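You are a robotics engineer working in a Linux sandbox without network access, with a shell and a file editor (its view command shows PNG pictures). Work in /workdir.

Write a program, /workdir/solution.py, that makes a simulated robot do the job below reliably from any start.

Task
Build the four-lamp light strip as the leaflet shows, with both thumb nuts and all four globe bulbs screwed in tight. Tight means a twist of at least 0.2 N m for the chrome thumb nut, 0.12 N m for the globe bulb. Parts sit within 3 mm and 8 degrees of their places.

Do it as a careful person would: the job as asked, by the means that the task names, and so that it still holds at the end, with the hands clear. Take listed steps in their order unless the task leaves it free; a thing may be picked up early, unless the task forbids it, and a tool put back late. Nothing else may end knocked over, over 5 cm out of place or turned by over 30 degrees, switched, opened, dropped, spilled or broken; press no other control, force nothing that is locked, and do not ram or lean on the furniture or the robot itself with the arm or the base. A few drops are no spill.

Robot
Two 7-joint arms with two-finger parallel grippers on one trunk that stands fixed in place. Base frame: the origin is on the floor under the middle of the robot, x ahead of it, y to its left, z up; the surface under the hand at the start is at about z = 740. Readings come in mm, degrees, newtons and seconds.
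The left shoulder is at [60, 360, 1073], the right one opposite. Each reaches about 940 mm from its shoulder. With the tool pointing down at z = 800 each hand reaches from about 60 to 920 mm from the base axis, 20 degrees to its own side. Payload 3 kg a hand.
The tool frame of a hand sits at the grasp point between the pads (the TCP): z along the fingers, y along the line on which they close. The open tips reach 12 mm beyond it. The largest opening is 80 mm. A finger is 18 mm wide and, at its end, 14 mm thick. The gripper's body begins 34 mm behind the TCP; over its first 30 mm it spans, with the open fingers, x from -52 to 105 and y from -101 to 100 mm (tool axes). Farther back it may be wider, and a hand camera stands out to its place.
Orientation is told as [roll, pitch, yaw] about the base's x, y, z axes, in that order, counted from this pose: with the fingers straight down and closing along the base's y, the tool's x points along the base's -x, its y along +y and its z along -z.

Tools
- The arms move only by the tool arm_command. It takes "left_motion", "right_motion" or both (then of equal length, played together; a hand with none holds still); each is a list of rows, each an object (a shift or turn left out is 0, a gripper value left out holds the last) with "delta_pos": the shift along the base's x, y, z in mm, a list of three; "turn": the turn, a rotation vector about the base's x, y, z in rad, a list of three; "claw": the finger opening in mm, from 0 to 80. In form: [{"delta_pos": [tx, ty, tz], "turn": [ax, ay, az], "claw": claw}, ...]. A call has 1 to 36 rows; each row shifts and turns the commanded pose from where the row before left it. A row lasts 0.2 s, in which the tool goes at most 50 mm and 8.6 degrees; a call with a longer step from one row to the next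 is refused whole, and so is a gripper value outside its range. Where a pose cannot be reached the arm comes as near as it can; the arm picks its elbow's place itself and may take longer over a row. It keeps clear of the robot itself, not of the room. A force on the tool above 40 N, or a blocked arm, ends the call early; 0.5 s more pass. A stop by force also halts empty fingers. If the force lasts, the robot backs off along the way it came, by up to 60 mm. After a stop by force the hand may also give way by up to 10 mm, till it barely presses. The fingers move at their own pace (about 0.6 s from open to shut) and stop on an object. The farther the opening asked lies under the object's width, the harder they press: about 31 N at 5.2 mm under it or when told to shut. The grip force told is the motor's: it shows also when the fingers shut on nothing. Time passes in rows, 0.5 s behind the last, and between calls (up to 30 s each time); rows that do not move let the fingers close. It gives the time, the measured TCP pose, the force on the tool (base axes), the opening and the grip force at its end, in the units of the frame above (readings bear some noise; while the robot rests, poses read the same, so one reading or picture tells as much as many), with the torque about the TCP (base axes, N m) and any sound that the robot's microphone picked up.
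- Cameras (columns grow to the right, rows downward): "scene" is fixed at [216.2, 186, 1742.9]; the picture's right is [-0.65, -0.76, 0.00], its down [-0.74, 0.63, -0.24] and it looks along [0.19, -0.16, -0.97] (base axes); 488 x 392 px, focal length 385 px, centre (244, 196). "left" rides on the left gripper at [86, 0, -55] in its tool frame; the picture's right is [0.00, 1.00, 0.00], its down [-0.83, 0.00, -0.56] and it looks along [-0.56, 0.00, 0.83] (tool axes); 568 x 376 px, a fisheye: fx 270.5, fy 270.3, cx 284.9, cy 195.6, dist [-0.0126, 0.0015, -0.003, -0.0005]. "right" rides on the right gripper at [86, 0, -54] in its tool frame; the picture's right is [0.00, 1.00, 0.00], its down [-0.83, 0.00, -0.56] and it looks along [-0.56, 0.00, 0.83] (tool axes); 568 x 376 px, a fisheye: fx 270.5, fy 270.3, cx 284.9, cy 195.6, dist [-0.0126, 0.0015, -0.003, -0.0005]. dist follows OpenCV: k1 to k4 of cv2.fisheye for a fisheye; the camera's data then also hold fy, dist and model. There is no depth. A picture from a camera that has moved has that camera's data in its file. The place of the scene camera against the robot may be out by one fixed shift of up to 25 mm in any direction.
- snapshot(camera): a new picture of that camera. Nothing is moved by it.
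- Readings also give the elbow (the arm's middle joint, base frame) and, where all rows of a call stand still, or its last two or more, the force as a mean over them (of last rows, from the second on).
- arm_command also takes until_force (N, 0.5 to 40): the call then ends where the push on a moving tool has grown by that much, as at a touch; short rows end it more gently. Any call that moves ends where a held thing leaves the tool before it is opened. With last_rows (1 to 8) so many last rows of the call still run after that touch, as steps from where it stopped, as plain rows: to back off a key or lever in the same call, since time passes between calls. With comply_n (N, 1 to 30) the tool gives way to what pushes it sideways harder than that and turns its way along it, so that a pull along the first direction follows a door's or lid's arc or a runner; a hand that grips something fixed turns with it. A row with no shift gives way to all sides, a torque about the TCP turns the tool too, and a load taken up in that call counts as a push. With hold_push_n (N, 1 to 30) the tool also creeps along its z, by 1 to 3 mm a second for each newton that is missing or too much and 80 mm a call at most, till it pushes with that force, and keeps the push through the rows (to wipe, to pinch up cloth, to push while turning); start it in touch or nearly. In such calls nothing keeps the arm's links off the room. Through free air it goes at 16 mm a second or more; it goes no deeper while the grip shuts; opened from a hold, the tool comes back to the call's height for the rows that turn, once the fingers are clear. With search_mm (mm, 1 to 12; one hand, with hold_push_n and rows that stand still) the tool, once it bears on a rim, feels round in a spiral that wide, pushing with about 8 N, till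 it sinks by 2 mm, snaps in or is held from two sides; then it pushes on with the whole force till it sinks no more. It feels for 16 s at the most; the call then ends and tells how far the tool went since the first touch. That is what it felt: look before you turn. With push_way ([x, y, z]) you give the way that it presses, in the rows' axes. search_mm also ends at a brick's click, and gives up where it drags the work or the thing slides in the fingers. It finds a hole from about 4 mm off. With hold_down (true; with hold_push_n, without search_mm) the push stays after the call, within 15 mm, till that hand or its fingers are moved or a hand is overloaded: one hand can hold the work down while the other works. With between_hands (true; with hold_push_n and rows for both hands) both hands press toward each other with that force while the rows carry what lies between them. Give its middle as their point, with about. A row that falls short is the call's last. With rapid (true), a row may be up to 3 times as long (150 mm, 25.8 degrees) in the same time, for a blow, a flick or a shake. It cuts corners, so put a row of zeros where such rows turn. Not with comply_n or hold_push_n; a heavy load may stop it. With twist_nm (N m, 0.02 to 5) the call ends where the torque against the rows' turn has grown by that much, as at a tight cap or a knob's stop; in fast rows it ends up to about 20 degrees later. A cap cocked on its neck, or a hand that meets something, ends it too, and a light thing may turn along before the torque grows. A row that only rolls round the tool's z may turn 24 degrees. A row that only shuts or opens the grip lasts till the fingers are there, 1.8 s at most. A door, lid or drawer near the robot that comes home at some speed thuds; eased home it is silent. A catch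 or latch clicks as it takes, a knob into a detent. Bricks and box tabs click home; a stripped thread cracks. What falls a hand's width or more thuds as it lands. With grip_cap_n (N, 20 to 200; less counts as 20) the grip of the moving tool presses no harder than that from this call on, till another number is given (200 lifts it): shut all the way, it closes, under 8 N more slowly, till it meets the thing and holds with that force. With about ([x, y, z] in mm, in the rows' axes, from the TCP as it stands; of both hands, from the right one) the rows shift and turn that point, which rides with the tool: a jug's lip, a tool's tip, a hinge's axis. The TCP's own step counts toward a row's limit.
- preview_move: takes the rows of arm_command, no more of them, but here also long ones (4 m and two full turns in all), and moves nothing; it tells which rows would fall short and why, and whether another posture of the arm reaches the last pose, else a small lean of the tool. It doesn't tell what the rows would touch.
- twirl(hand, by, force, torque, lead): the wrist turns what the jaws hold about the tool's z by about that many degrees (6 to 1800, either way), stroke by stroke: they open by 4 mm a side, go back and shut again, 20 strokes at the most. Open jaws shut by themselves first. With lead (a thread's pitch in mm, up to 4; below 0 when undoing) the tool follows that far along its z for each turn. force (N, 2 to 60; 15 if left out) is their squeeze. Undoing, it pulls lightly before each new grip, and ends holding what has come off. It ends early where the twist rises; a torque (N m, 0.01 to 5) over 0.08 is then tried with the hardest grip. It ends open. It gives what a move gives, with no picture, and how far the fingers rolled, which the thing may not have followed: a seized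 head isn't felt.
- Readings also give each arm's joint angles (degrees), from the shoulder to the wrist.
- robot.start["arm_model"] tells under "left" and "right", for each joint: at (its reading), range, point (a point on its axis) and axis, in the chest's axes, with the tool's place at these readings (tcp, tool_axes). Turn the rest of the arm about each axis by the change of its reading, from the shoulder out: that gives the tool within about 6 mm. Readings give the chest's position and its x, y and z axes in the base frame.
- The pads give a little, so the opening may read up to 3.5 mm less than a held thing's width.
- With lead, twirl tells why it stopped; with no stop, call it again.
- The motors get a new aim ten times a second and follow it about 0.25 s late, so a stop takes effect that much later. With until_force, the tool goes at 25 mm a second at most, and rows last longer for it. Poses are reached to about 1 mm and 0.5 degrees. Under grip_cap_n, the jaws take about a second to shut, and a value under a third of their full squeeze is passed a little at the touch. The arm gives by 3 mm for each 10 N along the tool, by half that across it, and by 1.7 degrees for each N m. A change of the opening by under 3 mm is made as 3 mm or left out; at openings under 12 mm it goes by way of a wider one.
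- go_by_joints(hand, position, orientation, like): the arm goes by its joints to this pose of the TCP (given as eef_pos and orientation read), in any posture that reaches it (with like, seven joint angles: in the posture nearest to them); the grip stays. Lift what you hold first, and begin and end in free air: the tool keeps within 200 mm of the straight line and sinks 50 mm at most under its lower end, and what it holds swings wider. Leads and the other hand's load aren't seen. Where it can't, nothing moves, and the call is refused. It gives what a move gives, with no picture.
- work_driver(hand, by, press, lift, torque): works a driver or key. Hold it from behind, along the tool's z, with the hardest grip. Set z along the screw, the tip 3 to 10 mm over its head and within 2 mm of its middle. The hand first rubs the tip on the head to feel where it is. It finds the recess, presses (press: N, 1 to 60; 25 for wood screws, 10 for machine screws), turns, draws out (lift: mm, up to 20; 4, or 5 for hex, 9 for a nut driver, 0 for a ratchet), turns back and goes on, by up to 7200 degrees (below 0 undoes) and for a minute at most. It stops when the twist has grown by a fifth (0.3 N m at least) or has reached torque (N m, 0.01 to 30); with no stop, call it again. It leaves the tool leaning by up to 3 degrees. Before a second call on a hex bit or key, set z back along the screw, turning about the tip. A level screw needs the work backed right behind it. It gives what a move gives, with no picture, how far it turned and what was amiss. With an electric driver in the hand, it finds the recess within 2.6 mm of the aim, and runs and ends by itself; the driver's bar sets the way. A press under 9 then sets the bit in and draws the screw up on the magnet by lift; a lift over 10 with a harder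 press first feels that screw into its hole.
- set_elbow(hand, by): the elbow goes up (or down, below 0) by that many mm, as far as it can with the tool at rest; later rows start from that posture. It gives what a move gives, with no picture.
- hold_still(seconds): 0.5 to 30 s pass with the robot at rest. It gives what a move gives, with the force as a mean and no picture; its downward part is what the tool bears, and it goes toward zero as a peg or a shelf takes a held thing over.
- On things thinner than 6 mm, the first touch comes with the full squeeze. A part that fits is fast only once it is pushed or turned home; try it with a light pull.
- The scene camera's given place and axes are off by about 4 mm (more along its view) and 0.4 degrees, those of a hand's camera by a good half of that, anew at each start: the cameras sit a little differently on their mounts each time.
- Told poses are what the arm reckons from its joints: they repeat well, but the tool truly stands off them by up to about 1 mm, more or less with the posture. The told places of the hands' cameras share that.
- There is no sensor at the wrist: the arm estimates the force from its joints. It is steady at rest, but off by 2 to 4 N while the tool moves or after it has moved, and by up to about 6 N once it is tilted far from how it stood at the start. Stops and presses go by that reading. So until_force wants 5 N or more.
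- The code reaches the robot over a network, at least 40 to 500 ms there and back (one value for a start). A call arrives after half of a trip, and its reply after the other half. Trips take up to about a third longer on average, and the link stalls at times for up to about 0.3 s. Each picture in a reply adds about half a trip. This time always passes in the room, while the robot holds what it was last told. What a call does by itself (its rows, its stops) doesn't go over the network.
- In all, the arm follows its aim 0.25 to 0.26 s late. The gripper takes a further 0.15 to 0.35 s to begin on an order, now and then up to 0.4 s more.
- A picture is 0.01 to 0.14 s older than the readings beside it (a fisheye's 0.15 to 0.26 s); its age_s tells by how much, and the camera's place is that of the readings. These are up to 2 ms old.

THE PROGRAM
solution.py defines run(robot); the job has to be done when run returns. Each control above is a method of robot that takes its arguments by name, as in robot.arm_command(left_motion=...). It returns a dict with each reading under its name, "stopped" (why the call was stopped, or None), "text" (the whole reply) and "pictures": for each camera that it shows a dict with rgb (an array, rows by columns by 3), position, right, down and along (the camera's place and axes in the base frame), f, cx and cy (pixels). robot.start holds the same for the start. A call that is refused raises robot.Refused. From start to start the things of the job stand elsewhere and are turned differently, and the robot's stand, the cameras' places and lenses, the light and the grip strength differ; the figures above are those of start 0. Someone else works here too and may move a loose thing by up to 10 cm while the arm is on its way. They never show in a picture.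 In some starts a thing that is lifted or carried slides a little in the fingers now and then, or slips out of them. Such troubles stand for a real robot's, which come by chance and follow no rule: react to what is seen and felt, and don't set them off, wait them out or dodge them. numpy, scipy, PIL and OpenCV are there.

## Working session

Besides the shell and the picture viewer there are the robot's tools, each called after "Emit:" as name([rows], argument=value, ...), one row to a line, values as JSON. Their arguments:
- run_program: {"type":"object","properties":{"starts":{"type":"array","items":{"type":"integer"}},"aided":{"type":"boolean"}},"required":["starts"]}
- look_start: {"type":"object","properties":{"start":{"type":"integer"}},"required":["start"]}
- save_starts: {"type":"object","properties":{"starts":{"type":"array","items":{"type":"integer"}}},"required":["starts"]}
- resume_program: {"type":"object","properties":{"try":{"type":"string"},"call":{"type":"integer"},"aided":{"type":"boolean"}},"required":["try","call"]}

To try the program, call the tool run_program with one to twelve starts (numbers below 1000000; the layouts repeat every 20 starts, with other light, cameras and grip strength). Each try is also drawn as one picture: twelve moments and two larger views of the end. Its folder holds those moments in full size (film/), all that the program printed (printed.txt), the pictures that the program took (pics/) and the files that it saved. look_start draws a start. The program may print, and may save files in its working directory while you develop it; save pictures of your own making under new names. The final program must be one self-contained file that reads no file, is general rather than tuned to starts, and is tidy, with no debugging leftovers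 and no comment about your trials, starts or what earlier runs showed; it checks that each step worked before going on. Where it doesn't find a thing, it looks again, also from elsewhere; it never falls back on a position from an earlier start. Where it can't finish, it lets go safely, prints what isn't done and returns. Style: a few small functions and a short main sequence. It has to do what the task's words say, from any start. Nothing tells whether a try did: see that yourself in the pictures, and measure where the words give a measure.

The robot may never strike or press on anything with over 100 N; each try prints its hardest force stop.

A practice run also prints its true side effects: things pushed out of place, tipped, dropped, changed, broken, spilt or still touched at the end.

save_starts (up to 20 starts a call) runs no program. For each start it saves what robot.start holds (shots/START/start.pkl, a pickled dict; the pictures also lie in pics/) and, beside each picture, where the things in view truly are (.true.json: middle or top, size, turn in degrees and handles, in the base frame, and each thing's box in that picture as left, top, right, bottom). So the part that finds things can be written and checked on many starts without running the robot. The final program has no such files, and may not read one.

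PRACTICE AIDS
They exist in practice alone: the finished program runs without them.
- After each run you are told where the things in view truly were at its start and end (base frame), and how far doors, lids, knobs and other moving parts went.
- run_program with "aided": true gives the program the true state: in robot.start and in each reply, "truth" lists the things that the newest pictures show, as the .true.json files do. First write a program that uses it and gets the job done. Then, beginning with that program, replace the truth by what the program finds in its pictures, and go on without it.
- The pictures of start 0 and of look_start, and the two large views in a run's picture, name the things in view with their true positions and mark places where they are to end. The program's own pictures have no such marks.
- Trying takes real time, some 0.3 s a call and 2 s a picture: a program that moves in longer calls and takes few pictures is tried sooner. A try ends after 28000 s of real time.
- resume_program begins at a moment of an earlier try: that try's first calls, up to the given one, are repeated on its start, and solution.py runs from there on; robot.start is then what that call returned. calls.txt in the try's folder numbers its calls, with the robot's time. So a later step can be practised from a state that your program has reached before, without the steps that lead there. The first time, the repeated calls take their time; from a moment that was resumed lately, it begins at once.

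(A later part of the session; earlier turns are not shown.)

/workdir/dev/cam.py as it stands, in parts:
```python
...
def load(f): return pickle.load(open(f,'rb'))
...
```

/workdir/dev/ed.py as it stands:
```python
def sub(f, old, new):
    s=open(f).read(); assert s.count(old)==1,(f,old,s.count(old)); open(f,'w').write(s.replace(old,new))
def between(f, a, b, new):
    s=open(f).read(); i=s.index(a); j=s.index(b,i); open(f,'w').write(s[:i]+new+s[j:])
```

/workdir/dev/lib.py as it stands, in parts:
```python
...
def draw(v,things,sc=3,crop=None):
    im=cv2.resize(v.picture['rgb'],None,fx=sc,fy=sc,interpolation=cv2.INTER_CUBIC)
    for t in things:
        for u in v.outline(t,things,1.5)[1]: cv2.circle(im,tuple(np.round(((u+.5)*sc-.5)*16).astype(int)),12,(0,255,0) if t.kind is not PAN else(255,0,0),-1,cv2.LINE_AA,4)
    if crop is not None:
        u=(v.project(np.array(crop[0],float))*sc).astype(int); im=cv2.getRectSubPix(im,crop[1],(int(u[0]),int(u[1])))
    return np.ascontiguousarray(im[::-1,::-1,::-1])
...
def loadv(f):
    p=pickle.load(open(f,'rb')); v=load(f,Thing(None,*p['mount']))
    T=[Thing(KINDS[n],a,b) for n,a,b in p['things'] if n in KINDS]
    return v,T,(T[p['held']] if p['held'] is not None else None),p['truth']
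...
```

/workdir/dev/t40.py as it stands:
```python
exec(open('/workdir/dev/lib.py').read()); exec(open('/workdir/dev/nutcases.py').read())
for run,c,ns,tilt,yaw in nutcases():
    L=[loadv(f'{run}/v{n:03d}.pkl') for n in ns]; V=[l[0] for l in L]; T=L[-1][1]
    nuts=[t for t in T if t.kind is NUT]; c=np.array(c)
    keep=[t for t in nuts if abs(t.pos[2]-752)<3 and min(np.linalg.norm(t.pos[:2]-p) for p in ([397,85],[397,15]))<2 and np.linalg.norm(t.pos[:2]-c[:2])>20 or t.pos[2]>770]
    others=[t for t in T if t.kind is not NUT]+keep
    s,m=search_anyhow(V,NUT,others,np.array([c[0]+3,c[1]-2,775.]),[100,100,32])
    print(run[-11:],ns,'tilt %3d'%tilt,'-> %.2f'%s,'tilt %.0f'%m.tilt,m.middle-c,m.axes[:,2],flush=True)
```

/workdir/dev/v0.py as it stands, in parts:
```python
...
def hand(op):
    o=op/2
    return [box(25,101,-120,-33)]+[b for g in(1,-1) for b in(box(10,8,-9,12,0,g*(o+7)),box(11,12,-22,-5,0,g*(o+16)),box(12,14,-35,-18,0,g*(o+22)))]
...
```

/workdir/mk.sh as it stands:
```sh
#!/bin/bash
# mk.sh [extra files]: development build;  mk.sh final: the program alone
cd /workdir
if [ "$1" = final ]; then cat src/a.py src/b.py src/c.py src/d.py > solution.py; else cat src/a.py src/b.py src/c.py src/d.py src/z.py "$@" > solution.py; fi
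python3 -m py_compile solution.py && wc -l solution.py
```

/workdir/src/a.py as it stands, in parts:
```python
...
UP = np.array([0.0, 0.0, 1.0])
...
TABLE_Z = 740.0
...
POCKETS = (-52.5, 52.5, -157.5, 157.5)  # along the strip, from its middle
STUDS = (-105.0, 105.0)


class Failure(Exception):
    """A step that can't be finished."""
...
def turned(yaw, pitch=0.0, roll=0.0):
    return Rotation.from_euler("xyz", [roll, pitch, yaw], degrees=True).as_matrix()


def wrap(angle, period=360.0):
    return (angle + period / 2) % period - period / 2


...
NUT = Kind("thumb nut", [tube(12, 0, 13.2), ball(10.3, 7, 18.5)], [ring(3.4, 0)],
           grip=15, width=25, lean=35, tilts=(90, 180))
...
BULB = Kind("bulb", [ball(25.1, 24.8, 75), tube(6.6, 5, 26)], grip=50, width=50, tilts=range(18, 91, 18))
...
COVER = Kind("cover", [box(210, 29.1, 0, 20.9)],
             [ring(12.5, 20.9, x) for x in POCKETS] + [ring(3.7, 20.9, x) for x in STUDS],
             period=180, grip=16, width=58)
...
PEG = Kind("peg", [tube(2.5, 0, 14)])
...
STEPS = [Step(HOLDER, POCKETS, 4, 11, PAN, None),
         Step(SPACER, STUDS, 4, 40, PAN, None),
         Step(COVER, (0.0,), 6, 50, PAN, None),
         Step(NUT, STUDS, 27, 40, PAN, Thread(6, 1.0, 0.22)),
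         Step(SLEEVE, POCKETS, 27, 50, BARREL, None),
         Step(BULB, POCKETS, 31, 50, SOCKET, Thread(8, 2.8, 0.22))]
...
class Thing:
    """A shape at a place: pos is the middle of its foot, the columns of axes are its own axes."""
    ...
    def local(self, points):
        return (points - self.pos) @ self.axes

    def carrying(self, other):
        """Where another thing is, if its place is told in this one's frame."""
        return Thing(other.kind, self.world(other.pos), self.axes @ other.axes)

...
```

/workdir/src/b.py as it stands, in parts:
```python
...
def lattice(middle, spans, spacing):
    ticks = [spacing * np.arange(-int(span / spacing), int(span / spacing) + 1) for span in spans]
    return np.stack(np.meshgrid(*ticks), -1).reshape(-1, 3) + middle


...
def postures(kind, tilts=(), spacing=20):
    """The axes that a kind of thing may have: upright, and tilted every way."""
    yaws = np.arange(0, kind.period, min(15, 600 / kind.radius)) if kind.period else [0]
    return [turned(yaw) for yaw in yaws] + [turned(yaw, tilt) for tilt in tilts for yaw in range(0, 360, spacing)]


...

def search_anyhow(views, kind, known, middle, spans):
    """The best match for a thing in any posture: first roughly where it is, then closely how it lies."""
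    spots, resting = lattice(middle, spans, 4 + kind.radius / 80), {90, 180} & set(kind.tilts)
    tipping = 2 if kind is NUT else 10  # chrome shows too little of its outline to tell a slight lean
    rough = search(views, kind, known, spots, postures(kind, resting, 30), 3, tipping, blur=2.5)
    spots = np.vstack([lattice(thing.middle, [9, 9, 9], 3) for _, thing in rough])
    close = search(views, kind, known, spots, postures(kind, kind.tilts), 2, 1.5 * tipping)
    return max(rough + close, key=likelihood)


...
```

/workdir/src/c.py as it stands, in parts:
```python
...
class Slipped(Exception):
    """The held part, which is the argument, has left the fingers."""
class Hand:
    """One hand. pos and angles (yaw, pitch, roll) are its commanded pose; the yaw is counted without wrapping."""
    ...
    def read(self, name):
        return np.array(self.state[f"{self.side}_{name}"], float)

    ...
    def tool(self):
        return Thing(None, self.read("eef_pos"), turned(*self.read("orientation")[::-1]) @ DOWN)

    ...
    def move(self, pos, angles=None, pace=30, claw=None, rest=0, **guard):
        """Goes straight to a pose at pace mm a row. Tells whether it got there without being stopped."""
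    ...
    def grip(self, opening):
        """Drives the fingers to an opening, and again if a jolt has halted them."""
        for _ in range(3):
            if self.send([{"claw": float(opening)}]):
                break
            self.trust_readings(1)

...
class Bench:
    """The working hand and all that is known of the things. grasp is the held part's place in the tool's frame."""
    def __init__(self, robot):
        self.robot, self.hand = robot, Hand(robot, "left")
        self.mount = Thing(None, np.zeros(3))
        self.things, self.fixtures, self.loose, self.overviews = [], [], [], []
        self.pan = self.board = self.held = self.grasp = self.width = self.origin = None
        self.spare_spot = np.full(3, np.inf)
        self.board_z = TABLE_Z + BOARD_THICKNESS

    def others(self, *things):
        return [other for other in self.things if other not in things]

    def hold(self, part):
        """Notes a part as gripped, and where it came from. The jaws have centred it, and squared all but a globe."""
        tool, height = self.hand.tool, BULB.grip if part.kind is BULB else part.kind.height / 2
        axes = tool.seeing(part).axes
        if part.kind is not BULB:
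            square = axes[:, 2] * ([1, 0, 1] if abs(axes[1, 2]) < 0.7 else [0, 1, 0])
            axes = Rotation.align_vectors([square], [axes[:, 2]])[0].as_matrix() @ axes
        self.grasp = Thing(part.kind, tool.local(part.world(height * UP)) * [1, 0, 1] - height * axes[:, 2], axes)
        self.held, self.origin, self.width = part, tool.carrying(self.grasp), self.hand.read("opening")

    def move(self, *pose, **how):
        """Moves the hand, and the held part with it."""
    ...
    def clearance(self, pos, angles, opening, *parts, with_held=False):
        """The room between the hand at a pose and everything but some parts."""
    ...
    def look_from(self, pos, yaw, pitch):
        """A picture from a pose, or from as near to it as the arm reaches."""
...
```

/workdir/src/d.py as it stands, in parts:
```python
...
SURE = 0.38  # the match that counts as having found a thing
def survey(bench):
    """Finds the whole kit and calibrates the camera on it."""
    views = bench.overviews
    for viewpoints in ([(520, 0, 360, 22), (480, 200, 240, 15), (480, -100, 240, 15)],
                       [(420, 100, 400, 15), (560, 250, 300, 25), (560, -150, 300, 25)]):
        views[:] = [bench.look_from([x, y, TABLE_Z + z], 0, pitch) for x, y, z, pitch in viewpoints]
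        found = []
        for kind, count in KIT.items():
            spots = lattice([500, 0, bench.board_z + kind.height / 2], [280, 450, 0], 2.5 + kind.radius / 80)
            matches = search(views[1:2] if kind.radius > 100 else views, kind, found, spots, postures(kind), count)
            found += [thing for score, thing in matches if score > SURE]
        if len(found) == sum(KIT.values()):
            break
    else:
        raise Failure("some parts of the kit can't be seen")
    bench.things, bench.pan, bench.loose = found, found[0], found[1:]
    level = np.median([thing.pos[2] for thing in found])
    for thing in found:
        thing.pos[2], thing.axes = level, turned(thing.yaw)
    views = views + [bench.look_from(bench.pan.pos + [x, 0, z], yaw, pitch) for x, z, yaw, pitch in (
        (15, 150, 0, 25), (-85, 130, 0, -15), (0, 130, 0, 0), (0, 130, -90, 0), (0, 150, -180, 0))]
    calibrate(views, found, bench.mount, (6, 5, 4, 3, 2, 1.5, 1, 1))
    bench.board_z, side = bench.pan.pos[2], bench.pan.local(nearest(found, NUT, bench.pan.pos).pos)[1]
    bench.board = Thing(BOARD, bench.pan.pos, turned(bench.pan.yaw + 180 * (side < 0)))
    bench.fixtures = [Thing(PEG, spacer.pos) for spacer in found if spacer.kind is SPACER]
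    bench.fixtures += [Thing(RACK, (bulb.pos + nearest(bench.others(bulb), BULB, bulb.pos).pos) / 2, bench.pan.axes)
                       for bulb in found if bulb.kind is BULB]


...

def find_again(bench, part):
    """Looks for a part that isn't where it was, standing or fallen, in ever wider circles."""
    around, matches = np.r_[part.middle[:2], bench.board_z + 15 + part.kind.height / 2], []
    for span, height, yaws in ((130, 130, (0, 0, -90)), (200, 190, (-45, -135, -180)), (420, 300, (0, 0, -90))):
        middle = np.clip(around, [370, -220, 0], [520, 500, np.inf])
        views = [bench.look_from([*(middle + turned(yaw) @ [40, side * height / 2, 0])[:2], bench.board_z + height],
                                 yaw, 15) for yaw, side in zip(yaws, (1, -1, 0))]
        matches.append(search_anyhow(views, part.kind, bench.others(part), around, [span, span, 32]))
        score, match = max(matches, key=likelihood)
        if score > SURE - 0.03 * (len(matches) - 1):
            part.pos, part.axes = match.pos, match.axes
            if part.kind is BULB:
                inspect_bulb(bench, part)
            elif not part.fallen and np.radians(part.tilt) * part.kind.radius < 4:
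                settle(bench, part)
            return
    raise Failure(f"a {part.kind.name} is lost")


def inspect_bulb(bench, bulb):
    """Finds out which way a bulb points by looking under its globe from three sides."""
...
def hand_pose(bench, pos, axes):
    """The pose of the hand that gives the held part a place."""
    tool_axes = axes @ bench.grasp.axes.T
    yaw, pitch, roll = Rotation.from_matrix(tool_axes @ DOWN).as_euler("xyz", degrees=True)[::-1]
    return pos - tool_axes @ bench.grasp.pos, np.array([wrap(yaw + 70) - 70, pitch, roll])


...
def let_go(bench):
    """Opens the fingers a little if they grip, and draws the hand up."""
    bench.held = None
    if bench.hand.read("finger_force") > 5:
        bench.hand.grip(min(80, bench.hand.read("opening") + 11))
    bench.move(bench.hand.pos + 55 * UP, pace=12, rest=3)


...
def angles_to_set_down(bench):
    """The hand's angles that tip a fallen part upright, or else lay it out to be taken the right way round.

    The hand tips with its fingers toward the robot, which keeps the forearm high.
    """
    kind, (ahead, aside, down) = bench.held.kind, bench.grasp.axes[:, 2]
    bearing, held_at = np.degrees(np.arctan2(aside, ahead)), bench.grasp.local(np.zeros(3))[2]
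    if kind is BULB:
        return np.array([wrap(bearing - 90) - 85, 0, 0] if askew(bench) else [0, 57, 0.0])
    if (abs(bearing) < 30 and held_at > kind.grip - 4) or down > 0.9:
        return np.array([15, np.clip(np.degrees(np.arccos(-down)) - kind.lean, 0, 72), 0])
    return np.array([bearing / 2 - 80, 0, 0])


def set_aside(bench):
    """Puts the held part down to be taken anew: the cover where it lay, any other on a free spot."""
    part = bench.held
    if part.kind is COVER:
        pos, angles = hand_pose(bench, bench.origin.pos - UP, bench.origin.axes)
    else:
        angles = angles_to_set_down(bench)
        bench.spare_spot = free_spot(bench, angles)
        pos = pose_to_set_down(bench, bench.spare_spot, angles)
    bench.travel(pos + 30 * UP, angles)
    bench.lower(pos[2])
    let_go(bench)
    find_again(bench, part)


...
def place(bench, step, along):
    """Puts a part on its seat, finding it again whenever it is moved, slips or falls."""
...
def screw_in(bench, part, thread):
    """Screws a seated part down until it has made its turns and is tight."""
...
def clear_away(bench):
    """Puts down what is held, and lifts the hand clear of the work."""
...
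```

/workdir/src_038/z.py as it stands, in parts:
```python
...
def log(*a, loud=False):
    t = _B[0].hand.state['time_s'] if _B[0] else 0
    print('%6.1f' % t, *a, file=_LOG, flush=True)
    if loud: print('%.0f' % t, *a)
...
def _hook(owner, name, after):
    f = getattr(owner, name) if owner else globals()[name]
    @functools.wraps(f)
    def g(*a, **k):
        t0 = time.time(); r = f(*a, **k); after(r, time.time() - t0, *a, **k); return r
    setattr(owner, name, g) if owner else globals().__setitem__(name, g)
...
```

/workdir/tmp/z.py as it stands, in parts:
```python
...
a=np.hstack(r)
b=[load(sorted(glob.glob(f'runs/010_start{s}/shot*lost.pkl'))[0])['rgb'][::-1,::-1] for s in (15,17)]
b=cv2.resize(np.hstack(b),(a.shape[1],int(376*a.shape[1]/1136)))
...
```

```bash
cd /workdir; awk '$1>=1300' runs/044_start6/log.txt | grep -v "follow" | cut -c1-480 | head -40; awk '$1>=879 && $1<=1175' runs/044_start6/log.txt | grep -v "follow\|search\|look\|exact\|seat" | cut -c1-200 | head -24
```

```text
1301.8 look 119 [480.2  43.3 881.7] [ 0.1 14.9  0.1] cmd [479.89  43.36 881.55] [ 0.04 14.96  0.04]
1304.4 look 120 [479.5 -86.8 881.6] [ 0.1 14.9  0.1] cmd [479.61 -86.68 881.51] [ 0.04 14.96  0.04]
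1308.9 look 121 [439.9 -62.4 882. ] [  0.   14.9 -90. ] cmd [439.77 -61.92 881.67] [-90.    14.96   0.  ]
1308.9   search 10s [('0.34', 'thumb nut [425.74 -28.6  763.11] yaw -24.33 tilt 90.0 mid [418.28 -33.88 763.1 ]'), ('0.17', 'thumb nut [402.33  70.16 775.8 ] yaw 179.75 tilt 179.9 mid [402.32  70.18 766.66]'), ('0.03', 'thumb nut [537.53  -1.48 807.53] yaw -108.32 tilt 89.9 mid [537.8  -10.62 807.54]')]
1308.9   search 1s [('0.34', 'thumb nut [425.52 -28.43 762.97] yaw 29.82 tilt 90.3 mid [418.24 -33.96 762.93]')]
1324.4 look 122 [535.1  17.  941.4] [  0.   14.8 -45.3] cmd [535.13  17.17 941.43] [-45.12  14.92   0.  ]
1328.9 look 123 [343.9  17.5 941.3] [   0.1   15.3 -134.9] cmd [344.1   17.37 941.39] [-134.96   15.12    0.04]
1332.4 look 124 [399.3 -22.5 941.5] [  -0.3   15.  -180. ] cmd [399.53 -21.96 941.47] [-180.     15.     -0.12]
1332.4   search 23s [('0.33', 'thumb nut [413.93 -38.97 760.07] yaw 75.79 tilt 89.9 mid [421.02 -33.2  760.09]'), ('0.33', 'thumb nut [647.39 -64.27 780.91] yaw 157.50 tilt 89.9 mid [639.29 -60.04 780.93]'), ('0.17', 'thumb nut [650.43 -95.   788.32] yaw 143.39 tilt 90.0 mid [641.34 -94.01 788.32]')]
1332.4   search 1s [('0.27', 'thumb nut [644.04 -72.92 773.6 ] yaw -149.51 tilt 90.2 mid [649.03 -65.26 773.56]'), ('0.21', 'thumb nut [655.37 -91.37 781.95] yaw -123.97 tilt 89.3 mid [650.82 -99.3  782.06]')]
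1365.3 look 125 [ 479.5  128.1 1051. ] [ 0.  15.2 -0.1] cmd [ 479.61  128.28 1051.27] [-0.04 15.08  0.  ]
1368.7 look 126 [ 479.7 -171.2 1051.4] [ 0.  15.2 -0.1] cmd [ 479.69 -171.44 1051.43] [-0.04 15.08  0.  ]
1373.1 look 127 [ 439.3  -62.1 1051.1] [  0.1  14.8 -90. ] cmd [ 439.53  -61.8  1051.31] [-90.    14.92   0.04]
1373.1   search 123s [('0.54', 'thumb nut [ 656.08 -205.82  777.43] yaw 110.58 tilt 89.9 mid [ 647.7  -202.18  777.44]'), ('0.40', 'thumb nut [ 644.11 -182.87  796.51] yaw 28.74 tilt 90.0 mid [ 634.97 -182.41  796.51]'), ('0.36', 'thumb nut [661.24 160.44 795.77] yaw 94.04 tilt 89.9 mid [656.69 168.37 795.79]')]
1373.1   search 1s [('0.53', 'thumb nut [ 656.1  -205.52  778.11] yaw 65.22 tilt 90.0 mid [ 647.44 -202.58  778.11]'), ('0.40', 'thumb nut [ 644.09 -182.71  796.57] yaw 38.40 tilt 90.1 mid [ 634.96 -182.32  796.55]')]
1373.1 FOUND AGAIN thumb nut [ 656.08 -205.82  777.43] yaw 110.58 tilt 89.9 mid [ 647.7  -202.18  777.44] TRUE [418.0, -35.0, 764.0] foot 747.0 yaw -51.0 tilt 90
1373.1   joints [ -8.2  25.   68.2 104.2 -30.7  81.7 -20.7] 
1373.1   handiest 2 (array([ 643.91, -196.18,  779.16]), array([-23.44,   0.  ,   0.  ]), 39) 52.7
1406.6   reply [ 617.8 -180.  1050.8] 39.4 left hand out of reach, approached as far as the arm can: row 9 (row 9: the arm is stretched; short by 7.0 mm and 2.0 degrees)
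1406.6 FAILED the arm was stopped on its way
1407.5   reply [ 616.4 -178.9 1056.4] 39.4 left hand out of reach, approached as far as the arm can: row 1 (row 1: the arm is stretched; short by 6.0 mm and 0.0 degrees)
 905.4   measure True cover [526.91  49.63 756.9 ] yaw 90.23 tilt 11.4 mid [528.98  49.64 767.15] [0.61 0.7 ] TRUE [529.0, 50.0, 769.0] foot 752.0 yaw -90.0 tilt 13
 908.3   measure True cover [526.9   49.55 756.9 ] yaw 90.20 tilt 11.4 mid [528.97  49.56 767.15] [0.64 0.58] TRUE [529.0, 50.0, 769.0] foot 752.0 yaw -90.0 tilt 13
 913.4   lower 772.6 True [530.   50.4 773.2] F [-0.7 -0.2 -1.2] 
 915.3   hold 60.5 [-0.68 -0.   16.31]
 915.3   handiest 0 (array([485.07,  50.95, 773.76]), array([-89.98,  -0.21,  -0.  ]), 69) 11.5
 919.5   grasp [-0.61 -0.52 15.08] axis [  0.18  -0.   -57.3 ] cover [484.43  51.04 818.52] yaw 90.43 tilt 0.4 [0.31 0.31] TRUE [485.0, 51.0, 829.0] foot 812.0 yaw -90.0 tilt 13
 924.4   lower 800.5 True [485.4  50.5 800.6] F [-0.2 -0.5 -2.7] 
 929.3   wobble [485.5  50.4 796.3] [-0.5 -0.5 -3.7] [ 0.   -0.19  0.15] stopped in row 21 (left hand): the force on the tool changed
 930.5   lower 770.0 False [485.8  50.3 796.3] F [-0.1 -0.9 -3.4] stopped in row 3 (left hand): the force on the tool changed by as much as was asked; the commanded pose now li
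 931.8   lower 770.0 False [485.8  50.4 796.5] F [-0.4 -0.5 -3.4] stopped in row 2 (left hand): the force on the tool changed by as much as was asked; the commanded pose now li
 934.1   grasp [-0.59 -0.3  15.01] axis [  0.55   0.01 -57.3 ] cover [485.47  49.89 817.29] yaw 89.78 tilt 0.3 [0.33 0.32] TRUE [486.0, 50.0, 828.0] foot 811.0 yaw -90.0 tilt 12
 939.0   lower 800.5 True [485.2  50.4 799.5] F [-1.3 -0.5 -2. ] 
 944.1   wobble [486.1  49.8 796.5] [-0.4 -0.5 -3.7] [ 0.08 -0.12  0.08] stopped in row 22 (left hand): the force on the tool changed
 945.3   lower 770.0 False [486.2  49.7 796.5] F [-1.4 -0.3 -2.8] stopped in row 2 (left hand): the force on the tool changed by as much as was asked; the commanded pose now li
 946.5   lower 770.0 False [486.2  49.9 796.6] F [-0.5  0.4 -2.9] stopped in row 3 (left hand): the force on the tool changed by as much as was asked; the commanded pose now li
 948.8   grasp [-0.58 -0.22 15.03] axis [  0.69   0.01 -57.3 ] cover [485.95  49.3  817.27] yaw 89.83 tilt 0.4 [0.31 0.3 ] TRUE [486.0, 49.0, 828.0] foot 811.0 yaw -90.0 tilt 12
 953.7   lower 800.5 True [485.9  49.9 799.8] F [-1.2  0.  -2.2] 
 958.4   wobble [485.9  49.5 796.3] [-1.1  0.3 -3.8] [-0.04 -0.1   0.09] stopped in row 20 (left hand): the force on the tool changed
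 959.6   lower 770.0 False [486.1  49.4 796.5] F [-0.7 -0.3 -2.3] stopped in row 2 (left hand): the force on the tool changed by as much as was asked; the commanded pose now li
 960.6   lower 770.0 False [486.2  49.2 796.3] F [-1.3 -1.2 -2.8] stopped in row 2 (left hand): the force on the tool changed by as much as was asked; the commanded pose now li
 962.9   grasp [-0.55 -0.2  15.15] axis [  0.63   0.02 -57.3 ] cover [486.07  49.33 817.35] yaw 89.80 tilt 0.3 [0.31 0.3 ] TRUE [486.0, 49.0, 828.0] foot 811.0 yaw -90.0 tilt 12
 967.9   lower 800.6 True [484.8  50.6 801. ] F [-0.4 -0.5 -1.4] 
 972.7   wobble [485.1  50.1 796.5] [-0.4 -1.1 -2.9] [ 0.16 -0.02  0.08] stopped in row 21 (left hand): the force on the tool changed
 973.9   lower 770.1 False [485.5  49.7 796.5] F [-0.3 -0.2 -1.2] stopped in row 2 (left hand): the force on the tool changed by as much as was asked; the commanded pose now li
```

```bash
cd /workdir; python3 - <<'E'
import glob,json
for s in sorted(glob.glob('shots/*'),key=lambda s:int(s.split('/')[1])):
    for f in glob.glob(s+'/**/*scene*.true.json',recursive=True):
        d=json.load(open(f)); T=d if isinstance(d,list) else d.get('things',d)
        for o in T:
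            if 'leaflet' in o['name']: print(s,{k:v for k,v in o.items() if k not in('name','box')})
E
```

```text
(no output)
```

```bash
cd /workdir; cat > dev/t41.py <<'E'
exec(open('/workdir/dev/lib.py').read())
ims=[]
for n in (123,127,119):
    v,T,_,_=loadv(f'runs/044_start6/v{n:03d}.pkl'); ims.append(draw(v,[],1))
cv2.imwrite('m.png',np.hstack(ims))
E
python3 dev/t41.py
```

```text
(no output)
```

View /workdir/m.png

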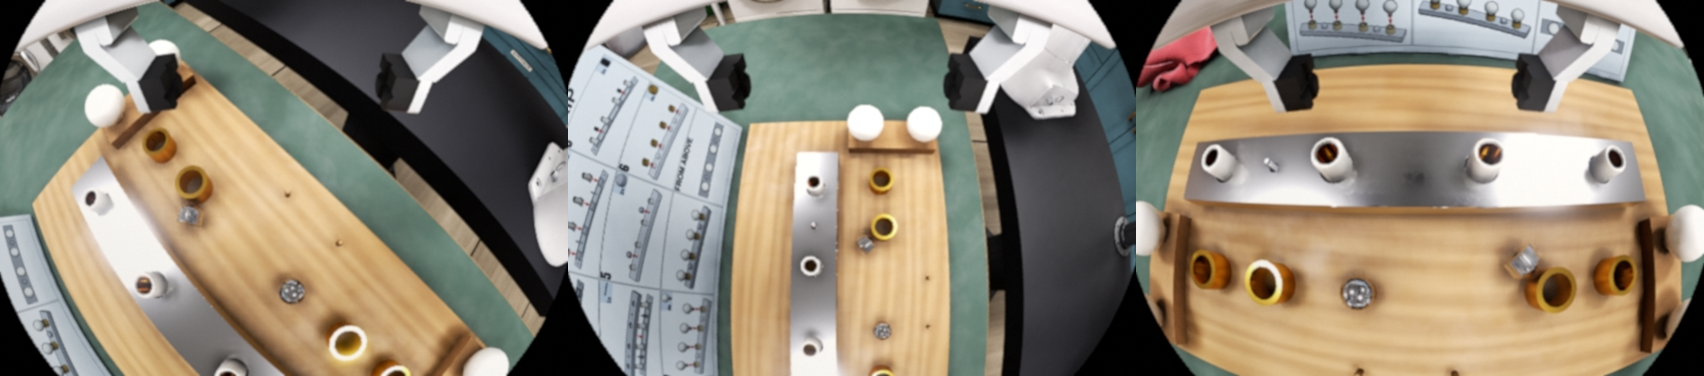

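```bash
cd /workdir; python3 - <<'E'
exec(open('dev/ed.py').read())
A,B,C,D='src/a.py','src/b.py','src/c.py','src/d.py'
sub(B,'def search_anyhow(views, kind, known, middle, spans):','def search_anyhow(views, kind, known, spots):')
sub(B,'''    spots, resting = lattice(middle, spans, 4 + kind.radius / 80), {90, 180} & set(kind.tilts)
''','')
sub(B,'postures(kind, resting, 30)','postures(kind, {90, 180} & set(kind.tilts), 30)')
between(D,'''def find_again''','''            part.pos, part.axes = match.pos''','''def find_again(bench, part):
    """Looks for a part that has moved or fallen, in ever wider circles. A faint match counts if it is seen twice."""
    kind, glimpses = part.kind, []
    around = np.r_[part.middle[:2], bench.board_z + 15 + kind.height / 2]
    for span, height, yaws in ((130, 130, (0, 0, -90)), (200, 190, (-45, -135, -180)), (420, 300, (0, 0, -90))):
        middle = np.clip(around, [370, -220, 0], [520, 500, np.inf])
        views = [bench.look_from([*(middle + turned(yaw) @ [40, side * height / 2, 0])[:2], bench.board_z + height],
                                 yaw, 15) for yaw, side in zip(yaws, (1, -1, 0))]
        spots = lattice(around, [span, span, 32], 4 + kind.radius / 80)
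        spots = spots[bench.board.local(spots)[:, 1] > LEAFLET_Y - kind.radius]
        score, match = search_anyhow(views, kind, bench.others(part), spots)
        twice = any(np.linalg.norm(match.middle - glimpse) < 8 for glimpse in glimpses)
        glimpses.append(match.middle)
        if score > SURE - 0.13 * twice:
''')
sub(D,'''            if part.kind is BULB:
                inspect_bulb(bench, part)
            elif not part.fallen and np.radians(part.tilt) * part.kind.radius < 4:''','''            if kind is BULB:
                inspect_bulb(bench, part)
            elif not part.fallen and np.radians(part.tilt) * kind.radius < 4:''')
sub(D,'''raise Failure(f"a {part.kind.name} is lost")''','''raise Failure(f"a {kind.name} is lost")''')
sub(A,'''STUDS = (-105.0, 105.0)
''','''STUDS = (-105.0, 105.0)
LEAFLET_Y = -130.0  # across the strip: beyond this stands the leaflet, whose drawings look like parts
''')
sub(C,'self.pan = self.board = self.held = self.grasp = self.width = self.origin = None','self.pan = self.board = self.cover_spot = self.held = self.grasp = self.width = None')
sub(C,'"""Notes a part as gripped, and where it came from. The jaws','"""Notes a part as gripped. The jaws')
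sub(C,'self.held, self.origin, self.width = part, tool.carrying(self.grasp), self.hand.read("opening")','self.held, self.width = part, self.hand.read("opening")')
sub(D,'''    bench.fixtures = [Thing(PEG''','''    bench.cover_spot = Thing(COVER, found[1].pos, found[1].axes)
    bench.fixtures = [Thing(PEG''')
sub(D,'''        pos, angles = hand_pose(bench, bench.origin.pos - UP, bench.origin.axes)
''','''        turn = part.yaw - wrap(part.yaw - bench.cover_spot.yaw, COVER.period)
        pos, angles = hand_pose(bench, bench.cover_spot.pos - UP, turned(turn))
''')
sub(D,'the cover where it lay, any other','the cover where it first lay, any other')
E
grep -n origin src/*.py; sed -i 's/search_anyhow(V,NUT,others,np.array(\[c\[0\]+3,c\[1\]-2,775.\]),\[100,100,32\])/search_anyhow(V,NUT,others,lattice(np.array([c[0]+3,c[1]-2,775.]),[100,100,32],4.15))/' dev/t40.py; awk 'length>120{print FILENAME": "FNR": "length}' src/[a-d].py
cat > dev/c_drop2.py <<'E'
DROP = {COVER: (0.0,), NUT: STUDS, BULB: POCKETS}; TILTS = [0, 0, 10]; SHARES = [0, 0.2, 0.4, 0.6, 0.8]; HEIGHTS = [35, 50]
E
./mk.sh dev/c_drop2.py dev/e_drop.py
```

```text
1239 solution.py
```

```bash
cd /workdir; cat > dev/e_drop2.py <<'E'
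_insert = insert; _dropped = set(); _rng = None; _cut = [None]; _move = Bench.move
def _cutmove(self, pos, angles=None, *a, **k):
    h = self.hand
    if _cut[0] and self.held:
        pos = np.array(pos, float); across = np.linalg.norm((pos - h.pos)[:2]) > 20
        which, share = _cut[0]
        if across or which == 'up':
            _cut[0] = None; p = self.held; angles = h.angles if angles is None else np.array(angles, float)
            _move(self, h.pos + share * (pos - h.pos), h.angles + share * (angles - h.angles), *a, **k)
            h.grip(min(80, h.read('opening') + 12)); self.held = None
            log('DROPPED', p.kind.name, which, '%.2f' % share, h.pos, loud=True); p.pos[2] = self.board_z
            raise Slipped(p)
    return _move(self, pos, angles, *a, **k)
Bench.move = _cutmove
def insert(bench, step, along):
    global _rng
    if _rng is None: _rng = np.random.default_rng(int(bench.robot.start['left_eef_pos'][0] * 10))
    key = (step.kind.name, along)
    if key not in _dropped and step.kind in DROP and along in DROP[step.kind]:
        _dropped.add(key); _cut[0] = ('up', _rng.uniform(0.6, 1)) if _rng.random() < 0.4 else ('across', _rng.uniform(0, 0.8))
    return _insert(bench, step, along)
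_hook(None, 'free_spot', lambda r, dt, b, a: log('  spot', r, a))
_hook(None, 'handiest', lambda r, dt, b, P, p: log('  handiest', r, P[r], '%.1f' % b.clearance(*P[r], p)))
def run(robot):
    bench = Bench(robot)
    Hand(robot, "right").move([320, -580, TABLE_Z + 340])
    survey(bench)
    for step in STEPS:
        for along in step.places:
            try:
                part = place(bench, step, along)
                if step.kind is BULB: screw_in(bench, part, step.thread)
            except Failure as e:
                log('FAILED', e, loud=True); clear_away(bench); return
            if step.kind is NUT: let_go(bench)
    clear_away(bench)
E
echo 'DROP = {COVER: (0.0,), NUT: STUDS, BULB: POCKETS}' > dev/c_drop2.py; ./mk.sh dev/c_drop2.py dev/e_drop2.py
```

```text
1241 solution.py
```

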